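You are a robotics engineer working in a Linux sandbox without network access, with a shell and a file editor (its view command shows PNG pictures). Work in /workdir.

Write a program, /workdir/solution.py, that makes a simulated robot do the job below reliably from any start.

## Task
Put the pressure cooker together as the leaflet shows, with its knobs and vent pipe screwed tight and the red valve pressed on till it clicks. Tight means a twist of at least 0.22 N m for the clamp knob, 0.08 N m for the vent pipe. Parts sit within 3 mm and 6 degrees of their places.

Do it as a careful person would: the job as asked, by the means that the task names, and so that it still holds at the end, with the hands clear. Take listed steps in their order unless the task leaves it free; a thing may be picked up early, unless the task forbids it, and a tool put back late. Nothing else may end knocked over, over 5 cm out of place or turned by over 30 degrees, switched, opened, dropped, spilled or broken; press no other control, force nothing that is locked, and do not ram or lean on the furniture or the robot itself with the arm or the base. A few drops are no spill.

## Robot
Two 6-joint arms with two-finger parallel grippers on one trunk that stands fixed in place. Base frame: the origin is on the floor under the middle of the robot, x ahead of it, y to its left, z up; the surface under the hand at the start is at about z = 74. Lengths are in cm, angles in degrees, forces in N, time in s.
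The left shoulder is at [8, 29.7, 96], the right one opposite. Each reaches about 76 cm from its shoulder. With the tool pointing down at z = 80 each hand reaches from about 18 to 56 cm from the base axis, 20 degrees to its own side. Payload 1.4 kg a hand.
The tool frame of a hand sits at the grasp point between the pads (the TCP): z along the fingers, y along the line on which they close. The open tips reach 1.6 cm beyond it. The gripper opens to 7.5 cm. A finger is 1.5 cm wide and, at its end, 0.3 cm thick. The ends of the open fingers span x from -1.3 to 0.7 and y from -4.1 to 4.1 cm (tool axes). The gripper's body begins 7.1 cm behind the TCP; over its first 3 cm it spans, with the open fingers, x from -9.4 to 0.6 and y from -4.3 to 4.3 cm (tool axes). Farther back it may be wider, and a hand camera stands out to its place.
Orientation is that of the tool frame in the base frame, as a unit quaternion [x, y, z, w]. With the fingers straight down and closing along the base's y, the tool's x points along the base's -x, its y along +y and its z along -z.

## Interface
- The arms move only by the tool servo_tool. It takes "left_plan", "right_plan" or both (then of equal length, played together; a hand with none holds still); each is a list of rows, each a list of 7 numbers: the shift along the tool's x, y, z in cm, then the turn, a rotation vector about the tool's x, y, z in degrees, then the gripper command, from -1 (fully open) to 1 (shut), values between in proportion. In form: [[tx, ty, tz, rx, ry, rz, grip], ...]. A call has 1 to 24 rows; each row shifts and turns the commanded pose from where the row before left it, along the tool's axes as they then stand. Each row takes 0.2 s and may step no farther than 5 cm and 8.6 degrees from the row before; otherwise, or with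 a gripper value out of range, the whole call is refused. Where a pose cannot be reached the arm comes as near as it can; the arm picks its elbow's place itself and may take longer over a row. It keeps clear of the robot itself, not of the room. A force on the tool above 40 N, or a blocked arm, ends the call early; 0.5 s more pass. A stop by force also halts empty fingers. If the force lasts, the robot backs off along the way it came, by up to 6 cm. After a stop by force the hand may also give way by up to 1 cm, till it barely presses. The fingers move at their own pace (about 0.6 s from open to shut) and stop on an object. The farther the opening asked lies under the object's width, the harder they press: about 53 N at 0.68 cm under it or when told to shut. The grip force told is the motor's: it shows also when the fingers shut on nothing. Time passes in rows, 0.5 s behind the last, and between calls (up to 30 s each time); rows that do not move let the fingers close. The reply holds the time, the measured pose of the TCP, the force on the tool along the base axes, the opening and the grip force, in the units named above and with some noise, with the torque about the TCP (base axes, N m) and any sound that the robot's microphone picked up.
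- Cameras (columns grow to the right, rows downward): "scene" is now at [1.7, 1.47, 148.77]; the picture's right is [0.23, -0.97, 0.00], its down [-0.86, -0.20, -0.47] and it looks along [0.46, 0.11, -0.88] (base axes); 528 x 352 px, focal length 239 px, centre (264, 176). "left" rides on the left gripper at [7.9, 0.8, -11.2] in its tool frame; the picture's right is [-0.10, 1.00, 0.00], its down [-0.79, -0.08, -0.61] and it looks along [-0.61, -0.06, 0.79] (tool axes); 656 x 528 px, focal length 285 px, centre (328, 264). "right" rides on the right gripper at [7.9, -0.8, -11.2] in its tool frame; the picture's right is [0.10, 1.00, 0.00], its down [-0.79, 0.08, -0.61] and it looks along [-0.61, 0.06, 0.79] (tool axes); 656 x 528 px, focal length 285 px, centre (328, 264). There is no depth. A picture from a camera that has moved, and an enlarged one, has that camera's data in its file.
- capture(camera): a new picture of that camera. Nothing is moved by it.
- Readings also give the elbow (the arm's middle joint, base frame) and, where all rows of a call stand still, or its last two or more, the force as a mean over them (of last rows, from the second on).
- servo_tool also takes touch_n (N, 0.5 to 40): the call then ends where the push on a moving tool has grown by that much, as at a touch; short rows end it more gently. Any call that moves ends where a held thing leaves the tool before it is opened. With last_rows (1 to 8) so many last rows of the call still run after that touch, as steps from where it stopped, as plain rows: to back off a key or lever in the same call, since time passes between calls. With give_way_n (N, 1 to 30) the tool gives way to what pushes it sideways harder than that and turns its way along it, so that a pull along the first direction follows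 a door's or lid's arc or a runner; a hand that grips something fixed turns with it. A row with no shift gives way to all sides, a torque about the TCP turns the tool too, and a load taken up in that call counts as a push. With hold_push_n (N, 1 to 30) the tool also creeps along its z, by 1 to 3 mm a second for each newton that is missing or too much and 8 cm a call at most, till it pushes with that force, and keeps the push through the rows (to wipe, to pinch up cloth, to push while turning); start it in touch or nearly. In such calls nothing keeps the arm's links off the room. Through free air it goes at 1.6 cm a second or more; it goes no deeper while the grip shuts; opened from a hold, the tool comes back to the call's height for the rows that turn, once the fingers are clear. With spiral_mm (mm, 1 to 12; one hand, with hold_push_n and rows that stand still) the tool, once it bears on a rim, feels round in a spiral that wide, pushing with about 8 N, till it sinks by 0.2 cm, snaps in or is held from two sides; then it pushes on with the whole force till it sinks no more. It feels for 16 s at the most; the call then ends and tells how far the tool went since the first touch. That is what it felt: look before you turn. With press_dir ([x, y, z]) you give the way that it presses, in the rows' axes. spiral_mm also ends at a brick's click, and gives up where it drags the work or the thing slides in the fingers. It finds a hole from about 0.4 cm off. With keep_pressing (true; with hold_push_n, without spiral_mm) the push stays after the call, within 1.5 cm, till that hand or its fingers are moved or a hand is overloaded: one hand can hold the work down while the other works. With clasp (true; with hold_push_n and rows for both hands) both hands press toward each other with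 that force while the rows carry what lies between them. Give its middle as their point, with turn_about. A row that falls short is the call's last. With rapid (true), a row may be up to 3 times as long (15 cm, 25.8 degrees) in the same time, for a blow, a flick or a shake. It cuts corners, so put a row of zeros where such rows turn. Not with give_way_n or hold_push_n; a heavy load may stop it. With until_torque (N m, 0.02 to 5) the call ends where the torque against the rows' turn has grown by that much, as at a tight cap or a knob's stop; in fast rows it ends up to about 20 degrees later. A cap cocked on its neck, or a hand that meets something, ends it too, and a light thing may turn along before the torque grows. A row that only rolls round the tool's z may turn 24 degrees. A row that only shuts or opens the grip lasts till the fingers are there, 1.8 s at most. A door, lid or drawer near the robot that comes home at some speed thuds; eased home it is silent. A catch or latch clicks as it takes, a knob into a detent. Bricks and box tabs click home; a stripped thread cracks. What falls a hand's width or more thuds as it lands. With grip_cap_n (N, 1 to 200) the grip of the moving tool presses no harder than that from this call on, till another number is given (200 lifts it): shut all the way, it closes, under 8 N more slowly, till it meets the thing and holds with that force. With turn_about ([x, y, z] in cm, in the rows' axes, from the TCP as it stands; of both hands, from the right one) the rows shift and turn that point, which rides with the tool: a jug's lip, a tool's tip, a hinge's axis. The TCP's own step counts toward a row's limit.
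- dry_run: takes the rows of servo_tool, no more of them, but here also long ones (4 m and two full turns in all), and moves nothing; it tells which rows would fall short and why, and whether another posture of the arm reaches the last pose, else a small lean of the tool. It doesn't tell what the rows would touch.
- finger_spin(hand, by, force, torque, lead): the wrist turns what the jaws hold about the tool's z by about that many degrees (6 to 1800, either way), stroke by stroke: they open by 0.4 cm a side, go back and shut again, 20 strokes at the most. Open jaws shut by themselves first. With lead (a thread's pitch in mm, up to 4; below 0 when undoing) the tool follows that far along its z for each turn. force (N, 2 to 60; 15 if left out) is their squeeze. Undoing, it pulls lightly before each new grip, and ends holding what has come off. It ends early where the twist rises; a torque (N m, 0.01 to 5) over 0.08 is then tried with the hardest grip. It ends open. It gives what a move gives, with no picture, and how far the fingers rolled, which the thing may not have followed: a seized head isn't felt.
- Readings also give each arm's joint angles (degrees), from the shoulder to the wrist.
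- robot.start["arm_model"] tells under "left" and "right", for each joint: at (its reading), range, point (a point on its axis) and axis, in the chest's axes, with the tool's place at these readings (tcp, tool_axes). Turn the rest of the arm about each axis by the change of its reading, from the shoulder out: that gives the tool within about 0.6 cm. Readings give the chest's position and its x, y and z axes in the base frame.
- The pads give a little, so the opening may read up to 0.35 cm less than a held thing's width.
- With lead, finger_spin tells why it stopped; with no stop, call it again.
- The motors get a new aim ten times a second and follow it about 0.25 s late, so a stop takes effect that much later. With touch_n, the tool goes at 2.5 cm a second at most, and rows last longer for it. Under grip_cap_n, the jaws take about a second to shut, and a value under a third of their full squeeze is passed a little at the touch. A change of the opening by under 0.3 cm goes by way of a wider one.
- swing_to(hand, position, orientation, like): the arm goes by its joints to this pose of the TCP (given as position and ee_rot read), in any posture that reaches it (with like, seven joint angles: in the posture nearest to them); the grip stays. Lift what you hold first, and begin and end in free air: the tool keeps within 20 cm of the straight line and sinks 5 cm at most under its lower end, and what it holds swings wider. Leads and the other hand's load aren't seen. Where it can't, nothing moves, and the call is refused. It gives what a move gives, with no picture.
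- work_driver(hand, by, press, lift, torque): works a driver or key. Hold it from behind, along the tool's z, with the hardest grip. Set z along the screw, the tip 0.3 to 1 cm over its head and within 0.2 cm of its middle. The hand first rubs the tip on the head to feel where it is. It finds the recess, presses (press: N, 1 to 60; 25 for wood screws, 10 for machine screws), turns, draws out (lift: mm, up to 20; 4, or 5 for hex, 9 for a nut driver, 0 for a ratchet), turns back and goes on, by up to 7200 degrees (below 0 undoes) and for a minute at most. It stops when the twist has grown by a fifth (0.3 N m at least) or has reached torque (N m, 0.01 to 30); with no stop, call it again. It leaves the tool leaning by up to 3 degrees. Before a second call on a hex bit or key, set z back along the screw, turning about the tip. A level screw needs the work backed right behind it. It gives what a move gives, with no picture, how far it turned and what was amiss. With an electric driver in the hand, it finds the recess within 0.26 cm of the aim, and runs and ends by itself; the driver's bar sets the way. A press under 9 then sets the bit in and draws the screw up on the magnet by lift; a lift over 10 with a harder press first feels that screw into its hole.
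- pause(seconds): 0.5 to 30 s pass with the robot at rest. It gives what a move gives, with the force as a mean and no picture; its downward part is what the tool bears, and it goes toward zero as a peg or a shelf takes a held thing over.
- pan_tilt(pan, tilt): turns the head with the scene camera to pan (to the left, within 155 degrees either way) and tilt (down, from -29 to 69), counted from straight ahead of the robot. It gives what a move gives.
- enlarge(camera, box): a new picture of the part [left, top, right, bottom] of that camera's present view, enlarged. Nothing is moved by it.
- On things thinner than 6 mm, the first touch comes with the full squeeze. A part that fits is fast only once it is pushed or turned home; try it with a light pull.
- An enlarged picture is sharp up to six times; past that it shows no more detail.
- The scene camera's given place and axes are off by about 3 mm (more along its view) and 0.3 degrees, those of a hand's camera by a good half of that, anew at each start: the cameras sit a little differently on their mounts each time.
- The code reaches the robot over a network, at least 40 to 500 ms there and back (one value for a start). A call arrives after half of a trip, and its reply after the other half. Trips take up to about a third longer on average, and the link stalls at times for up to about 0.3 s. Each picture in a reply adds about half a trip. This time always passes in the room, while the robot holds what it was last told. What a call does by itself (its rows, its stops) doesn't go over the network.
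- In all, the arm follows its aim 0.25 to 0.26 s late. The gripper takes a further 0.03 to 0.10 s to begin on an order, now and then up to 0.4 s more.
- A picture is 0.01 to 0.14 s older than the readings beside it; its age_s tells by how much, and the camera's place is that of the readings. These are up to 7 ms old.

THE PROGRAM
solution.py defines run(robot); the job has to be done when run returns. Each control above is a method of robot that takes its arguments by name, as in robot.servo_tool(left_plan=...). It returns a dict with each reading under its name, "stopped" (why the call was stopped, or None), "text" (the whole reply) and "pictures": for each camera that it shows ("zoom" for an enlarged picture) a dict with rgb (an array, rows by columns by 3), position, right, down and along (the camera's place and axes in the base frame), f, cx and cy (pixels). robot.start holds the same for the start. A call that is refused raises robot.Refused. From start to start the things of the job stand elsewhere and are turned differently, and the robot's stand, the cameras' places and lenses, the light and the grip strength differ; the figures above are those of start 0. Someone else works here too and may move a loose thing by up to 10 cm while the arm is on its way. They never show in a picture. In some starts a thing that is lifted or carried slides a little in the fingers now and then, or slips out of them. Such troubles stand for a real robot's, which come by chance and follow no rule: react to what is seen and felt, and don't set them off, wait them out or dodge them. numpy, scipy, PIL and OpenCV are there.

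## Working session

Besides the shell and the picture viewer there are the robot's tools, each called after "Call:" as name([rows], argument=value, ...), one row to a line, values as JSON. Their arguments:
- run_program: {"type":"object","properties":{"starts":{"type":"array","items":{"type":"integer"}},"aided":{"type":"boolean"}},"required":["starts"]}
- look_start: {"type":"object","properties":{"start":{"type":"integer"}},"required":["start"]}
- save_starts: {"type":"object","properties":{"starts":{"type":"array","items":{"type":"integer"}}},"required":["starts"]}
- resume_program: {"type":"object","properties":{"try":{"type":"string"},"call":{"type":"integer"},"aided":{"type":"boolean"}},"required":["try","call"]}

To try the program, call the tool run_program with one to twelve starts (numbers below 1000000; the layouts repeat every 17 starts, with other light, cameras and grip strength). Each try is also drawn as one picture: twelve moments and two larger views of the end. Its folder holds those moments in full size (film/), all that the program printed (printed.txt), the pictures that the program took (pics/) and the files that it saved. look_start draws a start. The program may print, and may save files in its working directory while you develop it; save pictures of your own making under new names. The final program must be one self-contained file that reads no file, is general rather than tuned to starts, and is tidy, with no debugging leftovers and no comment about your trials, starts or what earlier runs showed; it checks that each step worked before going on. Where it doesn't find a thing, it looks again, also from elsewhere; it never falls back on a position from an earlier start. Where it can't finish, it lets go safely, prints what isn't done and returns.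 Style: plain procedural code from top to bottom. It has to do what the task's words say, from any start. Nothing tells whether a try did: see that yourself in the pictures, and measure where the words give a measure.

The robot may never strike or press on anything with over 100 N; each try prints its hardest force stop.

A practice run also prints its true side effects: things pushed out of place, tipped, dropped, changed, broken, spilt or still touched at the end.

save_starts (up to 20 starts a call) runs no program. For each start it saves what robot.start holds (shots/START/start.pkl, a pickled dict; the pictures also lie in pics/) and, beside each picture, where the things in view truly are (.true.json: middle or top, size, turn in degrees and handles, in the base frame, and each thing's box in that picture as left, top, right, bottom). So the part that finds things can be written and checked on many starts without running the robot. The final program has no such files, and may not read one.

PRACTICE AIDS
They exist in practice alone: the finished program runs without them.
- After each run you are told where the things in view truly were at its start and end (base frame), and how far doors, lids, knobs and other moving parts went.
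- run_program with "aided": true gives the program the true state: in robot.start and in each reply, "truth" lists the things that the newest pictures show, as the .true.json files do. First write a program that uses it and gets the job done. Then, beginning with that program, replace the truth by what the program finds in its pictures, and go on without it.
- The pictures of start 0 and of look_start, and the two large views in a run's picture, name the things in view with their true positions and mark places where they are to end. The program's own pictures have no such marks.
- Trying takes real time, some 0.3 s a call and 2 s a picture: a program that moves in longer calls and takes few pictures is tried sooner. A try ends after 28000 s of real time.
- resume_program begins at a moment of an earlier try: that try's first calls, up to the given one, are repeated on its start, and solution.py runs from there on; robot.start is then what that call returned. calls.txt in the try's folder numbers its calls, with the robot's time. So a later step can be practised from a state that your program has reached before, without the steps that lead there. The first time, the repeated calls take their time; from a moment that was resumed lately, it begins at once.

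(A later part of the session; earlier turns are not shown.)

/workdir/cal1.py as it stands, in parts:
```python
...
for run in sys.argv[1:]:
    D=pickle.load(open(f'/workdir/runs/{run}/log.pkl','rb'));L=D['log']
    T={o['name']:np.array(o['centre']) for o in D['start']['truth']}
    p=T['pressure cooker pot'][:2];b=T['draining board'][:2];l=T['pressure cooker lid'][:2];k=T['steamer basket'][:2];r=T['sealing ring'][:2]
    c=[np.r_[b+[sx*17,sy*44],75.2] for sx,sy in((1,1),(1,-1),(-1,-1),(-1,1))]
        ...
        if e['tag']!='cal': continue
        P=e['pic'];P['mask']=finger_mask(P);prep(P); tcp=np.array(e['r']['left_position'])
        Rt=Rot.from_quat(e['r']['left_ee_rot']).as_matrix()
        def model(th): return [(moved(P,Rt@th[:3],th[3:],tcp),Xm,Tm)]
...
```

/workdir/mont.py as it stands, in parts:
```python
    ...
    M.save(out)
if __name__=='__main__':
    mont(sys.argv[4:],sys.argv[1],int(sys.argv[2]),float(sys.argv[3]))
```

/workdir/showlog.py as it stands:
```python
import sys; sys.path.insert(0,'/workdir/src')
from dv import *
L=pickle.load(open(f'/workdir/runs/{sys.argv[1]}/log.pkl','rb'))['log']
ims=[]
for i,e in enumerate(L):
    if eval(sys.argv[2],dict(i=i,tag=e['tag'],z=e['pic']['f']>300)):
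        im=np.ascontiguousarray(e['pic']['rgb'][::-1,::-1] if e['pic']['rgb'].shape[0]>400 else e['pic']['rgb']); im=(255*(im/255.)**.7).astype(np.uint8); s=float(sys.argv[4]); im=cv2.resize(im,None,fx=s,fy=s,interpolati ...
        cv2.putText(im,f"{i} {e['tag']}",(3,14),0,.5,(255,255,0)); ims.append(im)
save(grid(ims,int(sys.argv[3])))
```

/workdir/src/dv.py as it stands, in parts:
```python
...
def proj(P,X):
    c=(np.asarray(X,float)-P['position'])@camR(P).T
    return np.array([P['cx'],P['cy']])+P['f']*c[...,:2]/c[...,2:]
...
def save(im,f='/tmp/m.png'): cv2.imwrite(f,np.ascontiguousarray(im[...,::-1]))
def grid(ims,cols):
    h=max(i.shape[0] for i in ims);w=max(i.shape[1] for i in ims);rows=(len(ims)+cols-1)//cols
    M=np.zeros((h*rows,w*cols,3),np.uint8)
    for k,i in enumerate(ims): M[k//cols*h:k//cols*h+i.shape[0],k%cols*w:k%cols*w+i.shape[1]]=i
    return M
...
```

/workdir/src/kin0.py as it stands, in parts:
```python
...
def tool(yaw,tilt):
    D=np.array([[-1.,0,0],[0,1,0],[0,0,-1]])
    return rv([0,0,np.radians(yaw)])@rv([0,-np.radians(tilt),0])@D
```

View /tmp/m.png

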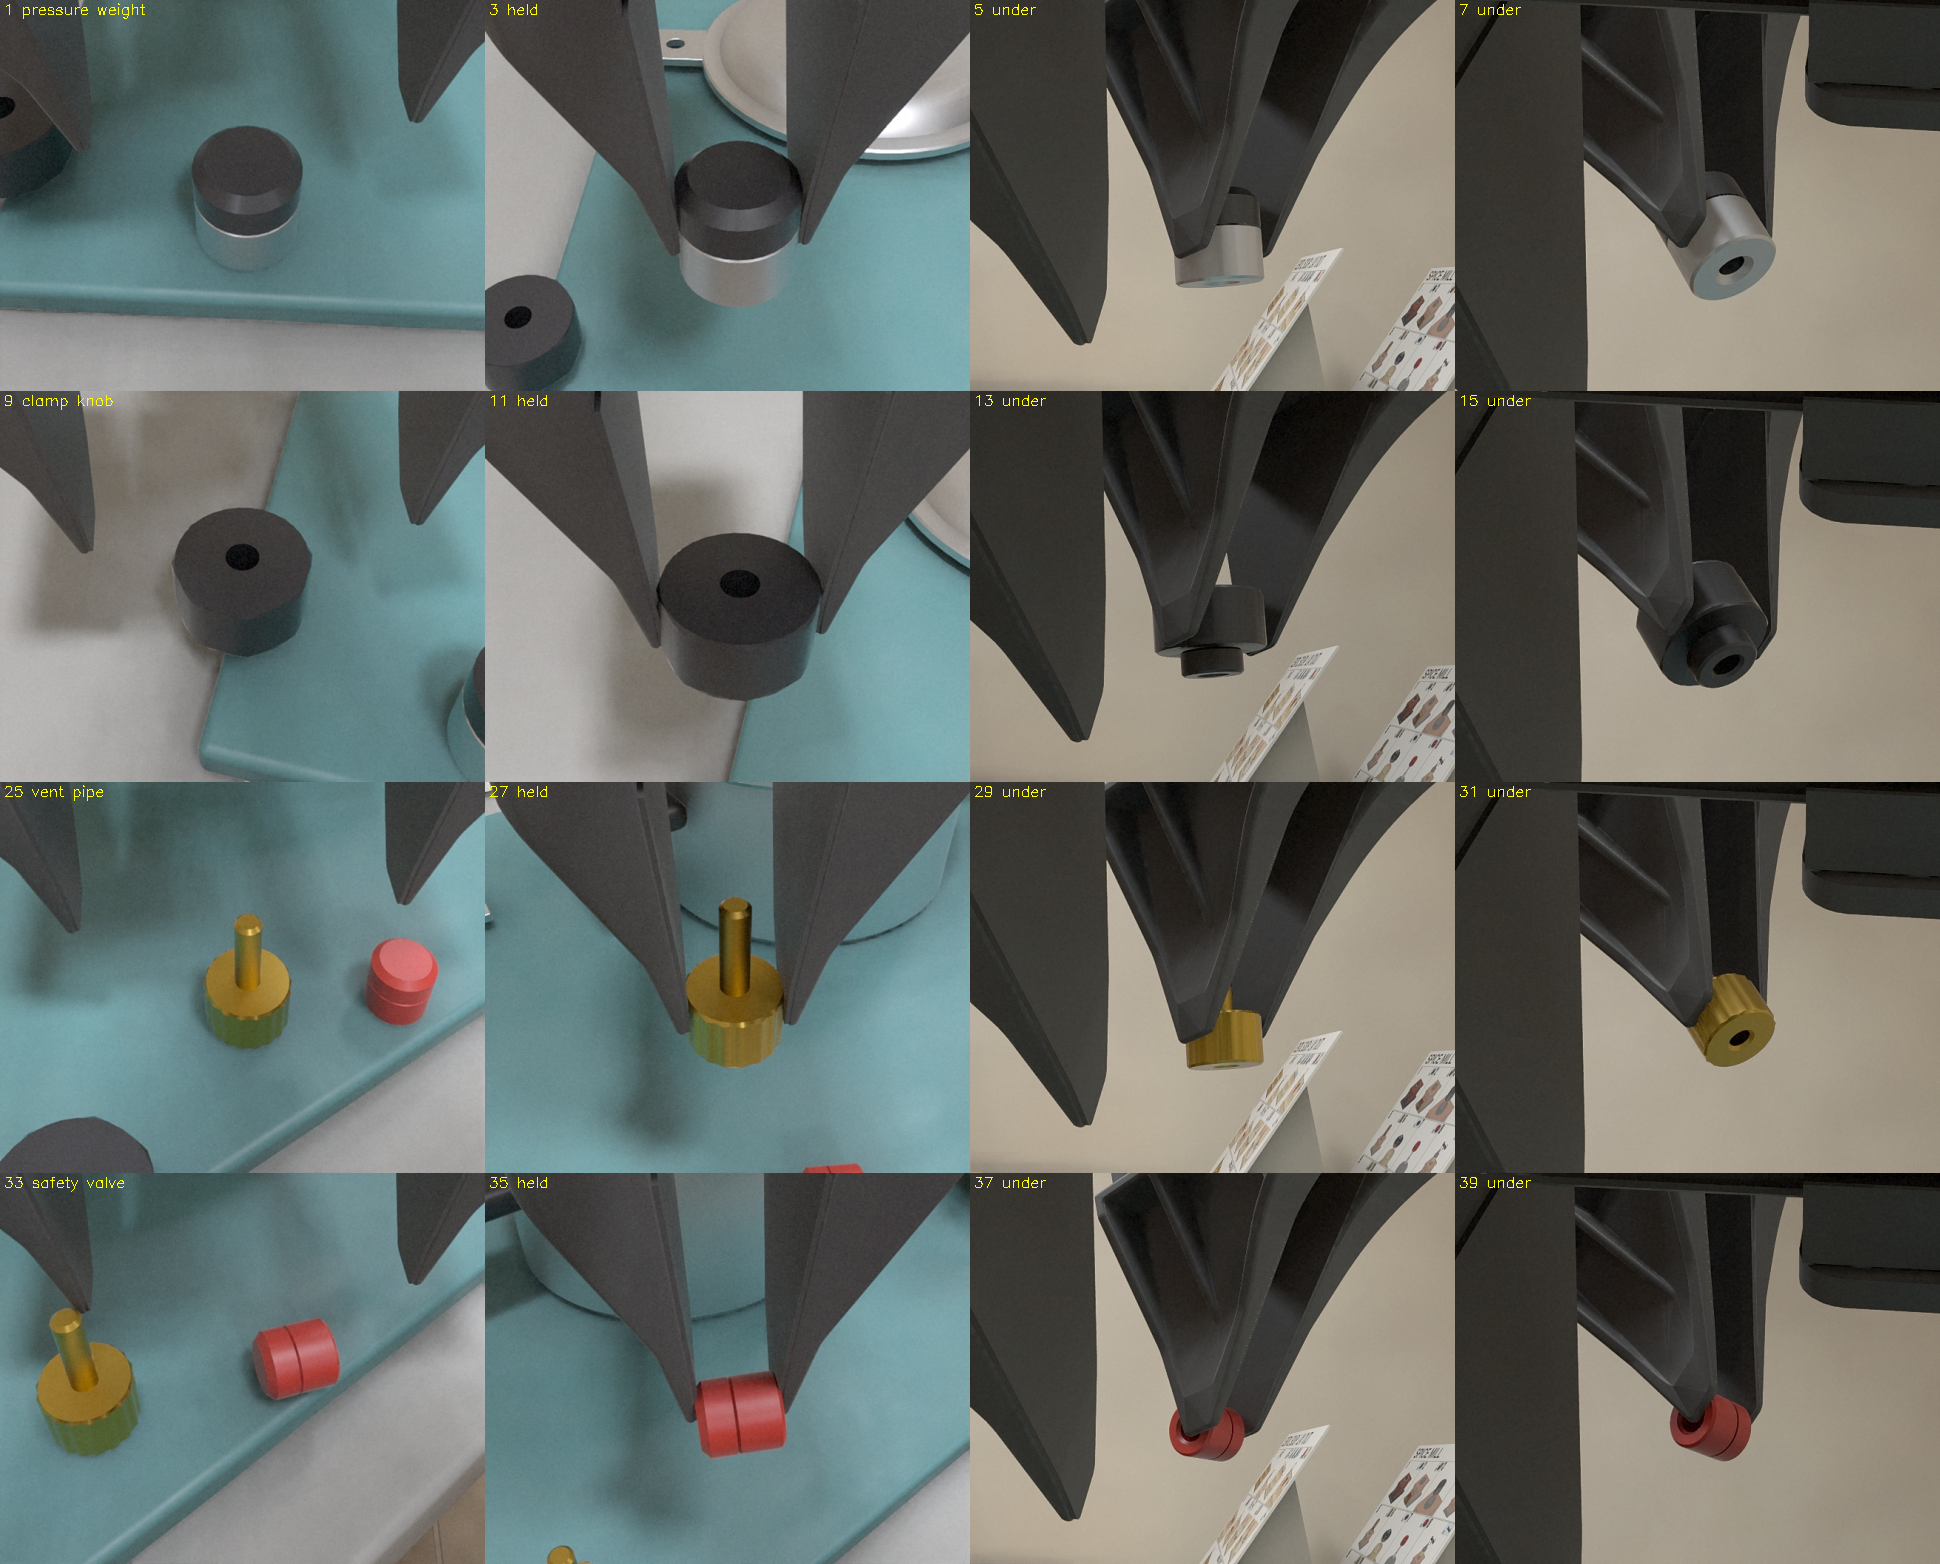

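```bash
cd /workdir
cat > src/a_geom.py <<'E'
"""Assembles the pressure cooker: basket, ring, lid, clamp knobs, vent pipe, valve, weight.

Lengths are in cm and angles in degrees unless a name says otherwise.  Poses are 4x4 matrices.
Things are found by fitting the edges of simple solid models to the camera pictures.
"""
from types import SimpleNamespace

import cv2
import numpy as np
from scipy.spatial.transform import Rotation

UP = np.array([0.0, 0.0, 1.0])


# ---------------------------------------------------------------- geometry

def unit(v):
    v = np.asarray(v, float)
    return v / (np.linalg.norm(v, axis=-1, keepdims=True) + 1e-12)


def norm(v):
    return float(np.linalg.norm(v))


def wrap(angle, period=360):
    return (angle + period / 2) % period - period / 2


def heading(v):
    return float(np.degrees(np.arctan2(v[1], v[0])))


def toward(angle):
    return np.array([np.cos(np.radians(angle)), np.sin(np.radians(angle)), 0.0])


def angle_between(a, b):
    return float(np.degrees(np.arccos(np.clip(unit(a) @ unit(b), -1, 1))))


def rot(vector):
    """Rotation matrix of a rotation vector in degrees."""
    return cv2.Rodrigues(np.radians(np.asarray(vector, float)))[0]


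def rotvec(matrix):
    return Rotation.from_matrix(matrix[:3, :3]).as_rotvec(degrees=True)


def turn_onto(a, b):
    """The shortest rotation vector that takes direction a to direction b."""
    axis = np.cross(a, b)
    return unit(axis if norm(axis) > 1e-9 else [1, 0, 0]) * angle_between(a, b)


def pose(position=(0, 0, 0), rotation=None):
    T = np.eye(4)
    T[:3, 3] = position
    if rotation is not None:
        T[:3, :3] = rotation
    return T


def level_pose(position, yaw=0.0):
    return pose(position, rot([0, 0, yaw]))


def tool_pose(position, yaw, lean):
    """Fingers down and closing level, leaning by `lean` so that they point out towards `yaw`."""
    return pose(position, rot([0, 0, yaw]) @ rot([0, -lean, 0]) @ np.diag([-1.0, 1.0, -1.0]))


def inv(T):
    return pose(-T[:3, :3].T @ T[:3, 3], T[:3, :3].T)


def apply(T, points):
    return np.asarray(points, float) @ T[:3, :3].T + T[:3, 3]


def shifted(T, shift):
    return pose(T[:3, 3] + shift, T[:3, :3])


def turned(T, vector, about=None):
    about = T[:3, 3] if about is None else np.asarray(about, float)
    R = rot(vector)
    return pose(about + R @ (T[:3, 3] - about), R @ T[:3, :3])


def blend(A, B, t):
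    return shifted(turned(A, t * rotvec(B @ inv(A))), t * (B[:3, 3] - A[:3, 3]))


def lean_of(T):
    return angle_between(T[:3, 2], UP)
E
cat > src/c_vision.py <<'E'


# ---------------------------------------------------------------- pictures and edge fitting

def make_view(picture):
    """A picture with its camera's pose (x right, y down, z along the view)."""
    axes = np.array([picture["right"], picture["down"], picture["along"]], float).T
    rgb = np.ascontiguousarray(picture["rgb"])
    return SimpleNamespace(
        rgb=rgb, pose=pose(picture["position"], Rotation.from_matrix(axes).as_matrix()),
        f=float(picture["f"]), centre=np.array([picture["cx"], picture["cy"]], float),
        size=np.array(rgb.shape[1::-1]), hidden=np.zeros(rgb.shape[:2], np.uint8),
        log=cv2.GaussianBlur(np.log(rgb.astype(np.float32) + 12), (0, 0), 0.8))


def project(view, points):
    local = apply(inv(view.pose), points)
    return view.centre + view.f * local[..., :2] / np.maximum(local[..., 2:], 0.05)


def rays(view, pixels):
    flat = (np.asarray(pixels, float) - view.centre) / view.f
    return np.concatenate([flat, np.ones(flat.shape[:-1] + (1,))], -1) @ view.pose[:3, :3].T


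def on_level(view, pixels, z):
    eye, way = view.pose[:3, 3], rays(view, pixels)
    return eye + way * (z - eye[2]) / np.minimum(way[..., 2:], -1e-3)


def sample(image, pixels):
    """Interpolated values at an array (rows, columns, 2) of picture points."""
    at = (pixels - 0.5).astype(np.float32)
    return cv2.remap(image, at[..., 0], at[..., 1], cv2.INTER_LINEAR,
                     borderMode=cv2.BORDER_REPLICATE)


def in_sight(view, points):
    pixels = project(view, points)
    inside = np.all((pixels > 3) & (pixels < view.size - 3), axis=-1)
    column, row = np.moveaxis(np.clip(pixels, 0, view.size - 1).astype(int), -1, 0)
    return inside & (view.hidden[row, column] == 0)


def line_points(a, b, spacing):
    count = int(np.clip(norm(b - a) / spacing, 2, 60))
    return a + (np.arange(count)[:, None] + 0.5) / count * (b - a), np.tile(unit(b - a), (count, 1))


def outline(shape, eye, spacing):
    """Points and directions of a shape's edges and contours as seen from `eye`, in its frame."""
    pieces = []
    for x, y, radius, z in shape.circles:
        count = int(np.clip(6.3 * radius / spacing, 10, 120))
        a = np.arange(count) * 2 * np.pi / count
        pieces.append((np.c_[x + radius * np.cos(a), y + radius * np.sin(a), 0 * a + z],
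                       np.c_[-np.sin(a), np.cos(a), 0 * a]))
    for x, y, radius, low, high in shape.walls:
        away = np.hypot(eye[0] - x, eye[1] - y)
        if away > radius * 1.05:
            for side in (-1, 1):
                angle = heading(eye - [x, y, 0]) + side * np.degrees(np.arccos(radius / away))
                foot = np.array([x, y, 0]) + radius * toward(angle)
                pieces.append(line_points(foot + low * UP, foot + high * UP, spacing * 0.6))
    for a, b in shape.lines:
        pieces.append(line_points(np.array(a, float), np.array(b, float), spacing))
    for middle, half, rounding in shape.blocks:
        for k, first, second in np.ndindex(3, 2, 2):
            signs = np.roll([0, 2 * first - 1, 2 * second - 1], k)
            centre, way = middle + signs * (half - rounding), np.eye(3)[k]
            if np.prod((signs * (eye - centre))[signs != 0]) < 0:
                out = unit(np.cross(way, eye - centre))
                centre = centre + rounding * out * np.sign(out @ signs)
                reach = way * (half[k] - rounding)
                pieces.append(line_points(centre - reach, centre + reach, spacing))
    return np.vstack([p[0] for p in pieces]), np.vstack([p[1] for p in pieces])


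def covered(shape, points, eye):
    """Which points (in the shape's frame) the shape hides from `eye`."""
    way = eye - points
    start = 0.12 / np.linalg.norm(way, axis=1)[:, None]
    x, y, r0, z0, r1, z1 = shape.cones.T
    px, py, pz = points[:, :1] - x, points[:, 1:2] - y, points[:, 2:]
    dx, dy, dz = way[:, :1], way[:, 1:2], way[:, 2:]
    slope = (r1 - r0) / (z1 - z0)
    radius, growth = r0 + slope * (pz - z0) - 0.015, slope * dz
    a = dx * dx + dy * dy - growth * growth + 1e-12
    b = px * dx + py * dy - radius * growth
    root = b * b - a * (px * px + py * py - radius * radius)
    hit = np.zeros(len(points), bool)
    for sign in (-1, 1):
        t = (-b + sign * np.sqrt(np.maximum(root, 0))) / a
        part = (pz + t * dz - z0) / (z1 - z0)
        hit |= ((root > 0) & (t > start) & (t < 1) & (part >= 0) & (part <= 1)).any(1)
    for middle, half, rounding in shape.blocks + shape.plates:
        ends = [(middle + s * (half - 0.02 - 0.4 * rounding) - points) / (way + 1e-12) for s in (-1, 1)]
        enter, leave = np.minimum(*ends).max(1), np.maximum(*ends).min(1)
        hit |= (enter < leave) & (leave > start[:, 0]) & (enter < 1)
    return hit


def visible_edges(view, thing, things, pixels_apart=5.0):
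    """The points and directions, in the room, of the thing's edges that the view shows."""
    eye = view.pose[:3, 3]
    spacing = pixels_apart * max(norm(thing.pose[:3, 3] - eye), 10) / view.f
    points, ways = outline(thing.shape, apply(inv(thing.pose), eye), spacing)
    points, ways = apply(thing.pose, points), ways @ thing.pose[:3, :3].T
    keep = in_sight(view, points)
    for other in things:
        if keep.any():
            back = inv(other.pose)
            keep[keep] = ~covered(other.shape, apply(back, points[keep]), apply(back, eye))
    return points[keep], ways[keep]


def edge_candidates(view, points, ways, reach):
    """Looks across each model edge; gives its normal, and the offsets and strengths of edges."""
    pixels = project(view, points)
    along = unit(project(view, points + 0.01 * ways) - pixels)
    normal = np.c_[-along[:, 1], along[:, 0]]
    step = 0.5 if reach < 8 else 1.0
    offsets = np.arange(-int(reach / step) - 2, int(reach / step) + 3) * step
    line = pixels[:, None] + offsets[None, :, None] * normal[:, None]
    profile = sum(sample(view.log, line + k * along[:, None]) for k in (-1.5, 0, 1.5)) / 3
    slope = np.linalg.norm(profile[:, 2:] - profile[:, :-2], axis=2) / (2 * step)
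    before, here, after = slope[:, :-2], slope[:, 1:-1], slope[:, 2:]
    peak = (here >= before) & (here > after)
    bend = np.where(peak, before - 2 * here + after, -1e9)
    strength = peak * np.clip((here - 0.03) / 0.12, 0, 1)
    return normal, offsets[2:-2] + 0.5 * step * (before - after) / bend, strength


def freedom(members, shift, turn, axes=None, about=None):
    """Lets views and things move together, with these spreads along and about the axes."""
    axes = np.eye(3) if axes is None else axes[:3, :3]
    basis = np.zeros((6, 6))
    basis[:3, :3], basis[3:, 3:] = axes * np.asarray(shift), axes * np.radians(turn)
    about = members[0].pose[:3, 3] if about is None else about
    return SimpleNamespace(members=members, basis=basis, about=np.array(about, float))


def fit_edges(views, things, freedoms, blur, others=()):
    """Moves things and views within their freedoms till the models' edges meet the pictures'.

    `blur` lists how far (pixels) each round looks.  Each thing gets `score`, the share of its
    visible edges that the pictures bear out, and `seen`, their number.
    """
    size = 6 * len(freedoms)
    total = np.zeros(size)
    for spread in blur:
        terms = []
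        for view in views:
            for thing in things:
                points, ways = visible_edges(view, thing, [*things, *others], max(5.0, spread))
                if len(points) == 0:
                    continue
                normal, offset, strength = edge_candidates(view, points, ways, max(3, 2.3 * spread))
                local = apply(inv(view.pose), points)
                pull = np.c_[normal, -(normal * local[:, :2]).sum(1) / local[:, 2]]
                pull = (pull * view.f / local[:, 2:]) @ view.pose[:3, :3].T
                jacobian = np.hstack([
                    (any(m is thing for m in f.members) - 1.0 * any(m is view for m in f.members))
                    * np.c_[pull, np.cross(points - f.about, pull)] @ f.basis for f in freedoms])
                terms.append((thing, jacobian, offset, strength))
        step = np.zeros(size)
        for _ in range(6):
            stiffness, force = np.eye(size), -(total + step)
            for thing in things:
                thing.score, thing.seen = 0.0, 0
            for thing, jacobian, offset, strength in terms:
                miss = offset - (jacobian @ step)[:, None]
                weight = strength * np.exp(-0.5 * (miss / spread) ** 2)
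                support = weight.sum(1)
                trust = support / (support + 0.15)
                gain = trust * 0.4 / spread ** 2
                stiffness += jacobian.T @ (jacobian * gain[:, None])
                force += jacobian.T @ (gain * (weight * miss).sum(1) / (support + 1e-9))
                thing.score += trust.sum()
                thing.seen += len(trust)
            step += np.linalg.solve(stiffness, force)
        total += step
        for f, part in zip(freedoms, step.reshape(-1, 6)):
            twist = f.basis @ part
            for member in f.members:
                member.pose = shifted(turned(member.pose, np.degrees(twist[3:]), f.about), twist[:3])
            f.about = f.about + twist[:3]
    for thing in things:
        thing.score /= max(thing.seen, 1)
    return sum(t.score * t.seen for t in things) - 0.5 * total @ total
E
cat > src/b_models_dev.py <<'E'
def make_shape(profiles=(), circles=(), walls=(), lines=(), blocks=(), plates=()):
    cones = [(x, y, r0, z0, r1, z1 + (0.004 if z1 == z0 else 0))
             for x, y, profile in profiles for (r0, z0), (r1, z1) in zip(profile, profile[1:])]
    boxes = [[(np.array(m, float), np.array(h, float), r) for m, h, r in group] for group in (blocks, plates)]
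    return SimpleNamespace(cones=np.array(cones or [(0, 0, 0, -99, 0, -98)], float), circles=list(circles), walls=list(walls),
                           lines=list(lines), blocks=boxes[0], plates=boxes[1])
G0=dict(rim=9.7,ledge=9.4,lipr=8.85,rimlow=8.5,inner=7.6,body=7.9,studr=.39,studz=12.6,stud=10.5,blockz=9.2,blockt=1.3,blockw=1.5,blocko=12.0,
  handz=6.6,handt=1.3,handw=2.2,hando=12.8,flange=.95,flanger=8.8,flangelow=.4,flangemid=.85,dome=7.9,lugw=1.5,lugo=12.0,hole=.55,knobr=1.6,knoblow=3.9,knobhigh=5.2,knobtop=1.3,neck=.9,necklow=2.1,pin=4.5,pinr=.3,pinz=3.1,brassr=.25,brassz=3.1,
  bask=4.0,baskin=7.0,bknob=1.2,bknoblow=6.1,bknobhigh=7.6,ringin=7.8,studtop=.28,lugz=.95)
def shapes(G):
    g=SimpleNamespace(**G); S={}
    S['pot']=make_shape(
        profiles=[(0,0,[(g.body,0),(g.body,g.rimlow),(9.1,g.rimlow),(9.1,g.rim),(g.lipr,g.rim),(g.lipr-.1,g.ledge),(g.inner,g.ledge),(g.inner,.3)])]+[(0,s*g.stud,[(g.studr,g.blockz),(g.studr,g.studz-.12),(g.studtop,g.studz),(0,g.studz)]) for s in(-1,1)],
        circles=[(0,0,9.1,g.rim),(0,0,g.inner,g.ledge),(0,0,9.1,g.rimlow)]+[(0,s*g.stud,g.studtop,g.studz) for s in(-1,1)],
        walls=[(0,0,9.1,g.rimlow,g.rim),(0,0,g.body,1,g.rimlow)]+[(0,s*g.stud,g.studr,g.blockz,g.studz-.15) for s in(-1,1)],
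        blocks=[((0,s*(g.blocko+8.6)/2,g.blockz-g.blockt/2),(g.blockw,(g.blocko-8.6)/2,g.blockt/2),.25) for s in(-1,1)]+[((0,s*(g.hando+7.8)/2,g.handz-g.handt/2),(g.handw,(g.hando-7.8)/2,g.handt/2),.45) for s in(-1,1)])
    S['lid']=make_shape(
        profiles=[(0,0,[(0,0),(7.4,0),(7.4,g.flangelow),(8.9,g.flangelow),(8.9,g.flangemid),(g.flanger,g.flange),(g.dome,g.flange),(6.5,1.7),(4.5,2.05),(g.neck,g.necklow),(g.neck,3.4),(g.knobr,g.knoblow),(g.knobr,g.knobhigh),(g.knobtop,5.5),(0,5.5)]),
                  (g.pin,0,[(g.brassr,2),(g.brassr,g.brassz),(0,g.brassz)]),(-g.pin,0,[(g.pinr,2),(g.pinr,g.pinz),(0,g.pinz)])],
        circles=[(0,0,g.flanger,g.flange),(0,0,8.9,g.flangelow),(0,0,g.dome,g.flange),(0,0,g.knobr,g.knoblow),(0,0,g.knobtop,5.5),(0,0,g.neck,g.necklow+.02),(g.pin,0,g.brassr*.7,g.brassz),(-g.pin,0,g.pinr*.7,g.pinz)]+[(0,s*g.stud,g.hole,g.lugz) for s in(-1,1)],
        walls=[(0,0,g.knobr,g.knoblow,g.knobhigh),(0,0,g.neck,g.necklow,3.4),(g.pin,0,g.brassr,2.15,g.brassz-.1),(-g.pin,0,g.pinr,2.15,g.pinz-.1)],
        lines=[l for s in(-1,1) for l in [((-g.lugw,s*g.lugo,g.lugz),(g.lugw,s*g.lugo,g.lugz))]+[((a*g.lugw,s*9,g.lugz),(a*g.lugw,s*g.lugo,g.lugz)) for a in(-1,1)]],
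        plates=[((0,s*10.3,.65),(1.5,1.7,.22),0) for s in(-1,1)])
    S['basket']=make_shape(profiles=[(0,0,[(7.2,0),(7.2,g.bask),(g.baskin,g.bask),(g.baskin,.3),(.35,.3),(.35,g.bknoblow),(g.bknob,g.bknoblow),(g.bknob,g.bknobhigh),(g.bknob-.2,7.8),(0,7.8)])],
        circles=[(0,0,7.2,g.bask),(0,0,g.baskin,g.bask),(0,0,g.bknob,g.bknoblow),(0,0,g.bknob-.2,7.8)],walls=[(0,0,g.bknob,g.bknoblow,g.bknobhigh)])
    S['ring']=make_shape(profiles=[(0,0,[(8.6,0),(8.6,.8),(g.ringin,.8),(g.ringin,0),(8.6,0)])],circles=[(0,0,8.6,.8),(0,0,g.ringin,.8),(0,0,8.6,0),(0,0,g.ringin,0)])
    S['board']=make_shape(lines=[((16.9,-43.9,0),(16.9,43.9,0)),((-16.9,-43.9,0),(16.9,-43.9,0)),((-16.9,43.9,0),(16.9,43.9,0))],plates=[((0,0,-.6),(17,44,.6),0)])
    return S
E
cat > geo.py <<'E'
import sys,pickle,time
for f in('a_geom','c_vision','b_models_dev'): exec(open(f'/workdir/src/{f}.py').read())
np.set_printoptions(precision=2,suppress=True,linewidth=170)
FM=np.array([(252,224),(264,232),(264,390),(328,390),(328,350),(408,346),(394,212),(408,212),(555,355),(520,528),(180,528),(122,358)],float)
def overlay(v,things,s=1,gam=.7):
    im=cv2.resize((255*(v.rgb/255.)**gam).astype(np.uint8),None,fx=s,fy=s,interpolation=cv2.INTER_CUBIC)
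    for t in things:
        for u in project(v,visible_edges(v,t,things)[0])*s: cv2.circle(im,(int((u[0]-.5)*16),int((u[1]-.5)*16)),14,(0,255,0),-1,cv2.LINE_AA,4)
    return im
groups=[]
for run in('005_start4','005_start2','006_start6'):
    D=pickle.load(open(f'/workdir/runs/{run}/log.pkl','rb'));L=D['log']
    T={o['name']:np.array(o['centre']) for o in D['start']['truth']}
    P={'pot':T['pressure cooker pot'],'board':T['draining board'],'lid':T['pressure cooker lid'],'basket':T['steamer basket'],'ring':T['sealing ring']}
    P={k:pose([*p[:2],76 if k=='ring' else 75.2]) for k,p in P.items()}
    for i,e in enumerate(L):
        if e['tag']=='cal':
            vs=[make_view(e['pic'])]
            if i+1<len(L) and L[i+1]['tag'] in('stud','pot','lid'): vs.append(make_view(L[i+1]['pic']))
            for v in vs: cv2.fillPoly(v.hidden,[((FM-[328,264])/vs[0].f*v.f+v.centre).astype(np.int32)],1)
            groups.append(SimpleNamespace(run=run,views=vs,P=P,r=e['r'],read=vs[0].pose.copy(),tool=pose(e['r']['left_position'],Rotation.from_quat(e['r']['left_ee_rot']).as_matrix())))
def things_of(g,S): return [SimpleNamespace(name=k,shape=S[k],pose=p) for k,p in g.P.items()]
if __name__=='__main__':
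    G=dict(G0);S=shapes(G);t0=time.time()
    for g in groups:
        th=things_of(g,S);best=None
        rolls={'005_start4':[-4],'005_start2':[3.3]}.get(g.run,[-4,-2,0,2,4])
        for roll in rolls:
          for dz,pit in((0,0),(-.6,-1.5),(-.6,1.5)):
            v=g.views[0];v.pose=g.tool@pose((0,0,0),rot([0,pit,roll]))@inv(g.tool)@g.read; v.pose=shifted(v.pose,[0,0,dz])
            sc=fit_edges([v],th,[freedom([v],.7,2,about=g.tool[:3,3])],(10,6,4,3,2,1.3))
            if best is None or sc>best[0]: best=(sc,v.pose)
        for v in g.views: v.pose=best[1].copy()
    print(time.time()-t0)
    keys=list(G)
    for it,sg in enumerate((3,2.5,2,2,1.5,1.5,1.2,1.2)):
        S=shapes(G);Sd=[shapes({**G,k:G[k]+.02}) for k in keys];n=len(keys)
        H=np.eye(n)/.3**2;b=np.array([G0[k]-G[k] for k in keys])/.3**2;store=[]
        for g in groups:
            th=things_of(g,S)
            fit_edges(g.views,th,[freedom(g.views,.7,2,about=g.tool[:3,3])],(sg,sg))
            Hh=np.zeros((n+6,n+6));bb=np.zeros(n+6)
            for v in g.views:
                for t in th:
                    eye=apply(inv(t.pose),v.pose[:3,3]);sp=5*max(norm(eye),10)/v.f
                    X0,W0=outline(t.shape,eye,sp);X=apply(t.pose,X0);keep=in_sight(v,X)
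                    for o in th:
                        if keep.any(): keep[keep]=~covered(o.shape,apply(inv(o.pose),X[keep]),apply(inv(o.pose),v.pose[:3,3]))
                    if not keep.any(): continue
                    X=X[keep];nr,off,st=edge_candidates(v,X,W0[keep],3*sg)
                    loc=apply(inv(v.pose),X);pull=np.c_[nr,-(nr*loc[:,:2]).sum(1)/loc[:,2]];pull=(pull*v.f/loc[:,2:])@v.pose[:3,:3].T
                    Jm=np.zeros((len(X),n+6));Jm[:,n:]=-np.c_[pull,np.cross(X-g.tool[:3,3],pull)]
                    for k in range(n):
                        X1,_=outline(Sd[k][t.name],eye,sp)
                        if len(X1)==len(X0): Jm[:,k]=((X1-X0)[keep]*pull).sum(1)/.02
                    w=st*np.exp(-.5*(off/sg)**2);ws=w.sum(1);gain=ws/(ws+.15)*.4/sg**2
                    Hh+=Jm.T@(Jm*gain[:,None]);bb+=Jm.T@(gain*(w*off).sum(1)/(ws+1e-9))
            Ci=np.linalg.inv(Hh[n:,n:]+np.eye(6)*1)
            H+=Hh[:n,:n]-Hh[:n,n:]@Ci@Hh[n:,:n];b+=bb[:n]-Hh[:n,n:]@Ci@bb[n:]
        d=np.linalg.solve(H,b)*1.5
        for k,x in zip(keys,d): G[k]+=x
        print(it,np.abs(d).max(),time.time()-t0)
    print({k:round(float(G[k]),2) for k in keys})
    pickle.dump((G,[[v.pose for v in g.views] for g in groups]),open('/tmp/geo.pkl','wb'))
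    from src.dv import grid,save
    save(grid([overlay(g.views[1],things_of(g,shapes(G)))[::-1,::-1] for g in groups if len(g.views)>1][:9],3))
E
time python3 geo.py
```

```text
26.416151762008667
0 0.640881821707932 41.243706464767456
1 0.14736347208536757 55.990872859954834
2 0.14227852188935575 70.58477568626404
3 0.048323456587331434 85.27441883087158
4 0.041666489546165406 100.90182828903198
5 0.0606934836065151 116.2239637374878
6 0.03531727480302001 131.26277828216553
7 0.022996912599929132 146.27624678611755
{'rim': 9.9, 'ledge': 9.52, 'lipr': 8.85, 'rimlow': 9.0, 'inner': 7.69, 'body': 7.99, 'studr': 0.38, 'studz': 12.61, 'stud': 10.4, 'blockz': 9.48, 'blockt': 1.13, 'blockw': 1.6, 'blocko': 12.0, 'handz': 6.82, 'handt': 1.18, 'handw': 2.33, 'hando': 12.76, 'flange': 1.12, 'flanger': 8.88, 'flangelow': 0.66, 'flangemid': 0.85, 'dome': 7.89, 'lugw': 1.6, 'lugo': 11.98, 'hole': 0.46, 'knobr': 1.54, 'knoblow': 3.96, 'knobhigh': 5.2, 'knobtop': 1.3, 'neck': 0.84, 'necklow': 2.41, 'pin': 4.53, 'pinr': 0.28, 'pinz': 3.13, 'brassr': 0.19, 'brassz': 3.22, 'bask': 4.79, 'baskin': 7.18, 'bknob': 1.07, 'bknoblow': 6.02, 'bknobhigh': 7.6, 'ringin': 7.76, 'studtop': 0.29, 'lugz': 1.11}
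real	2m29.845s
user	2m30.720s
sys	0m2.399s
```

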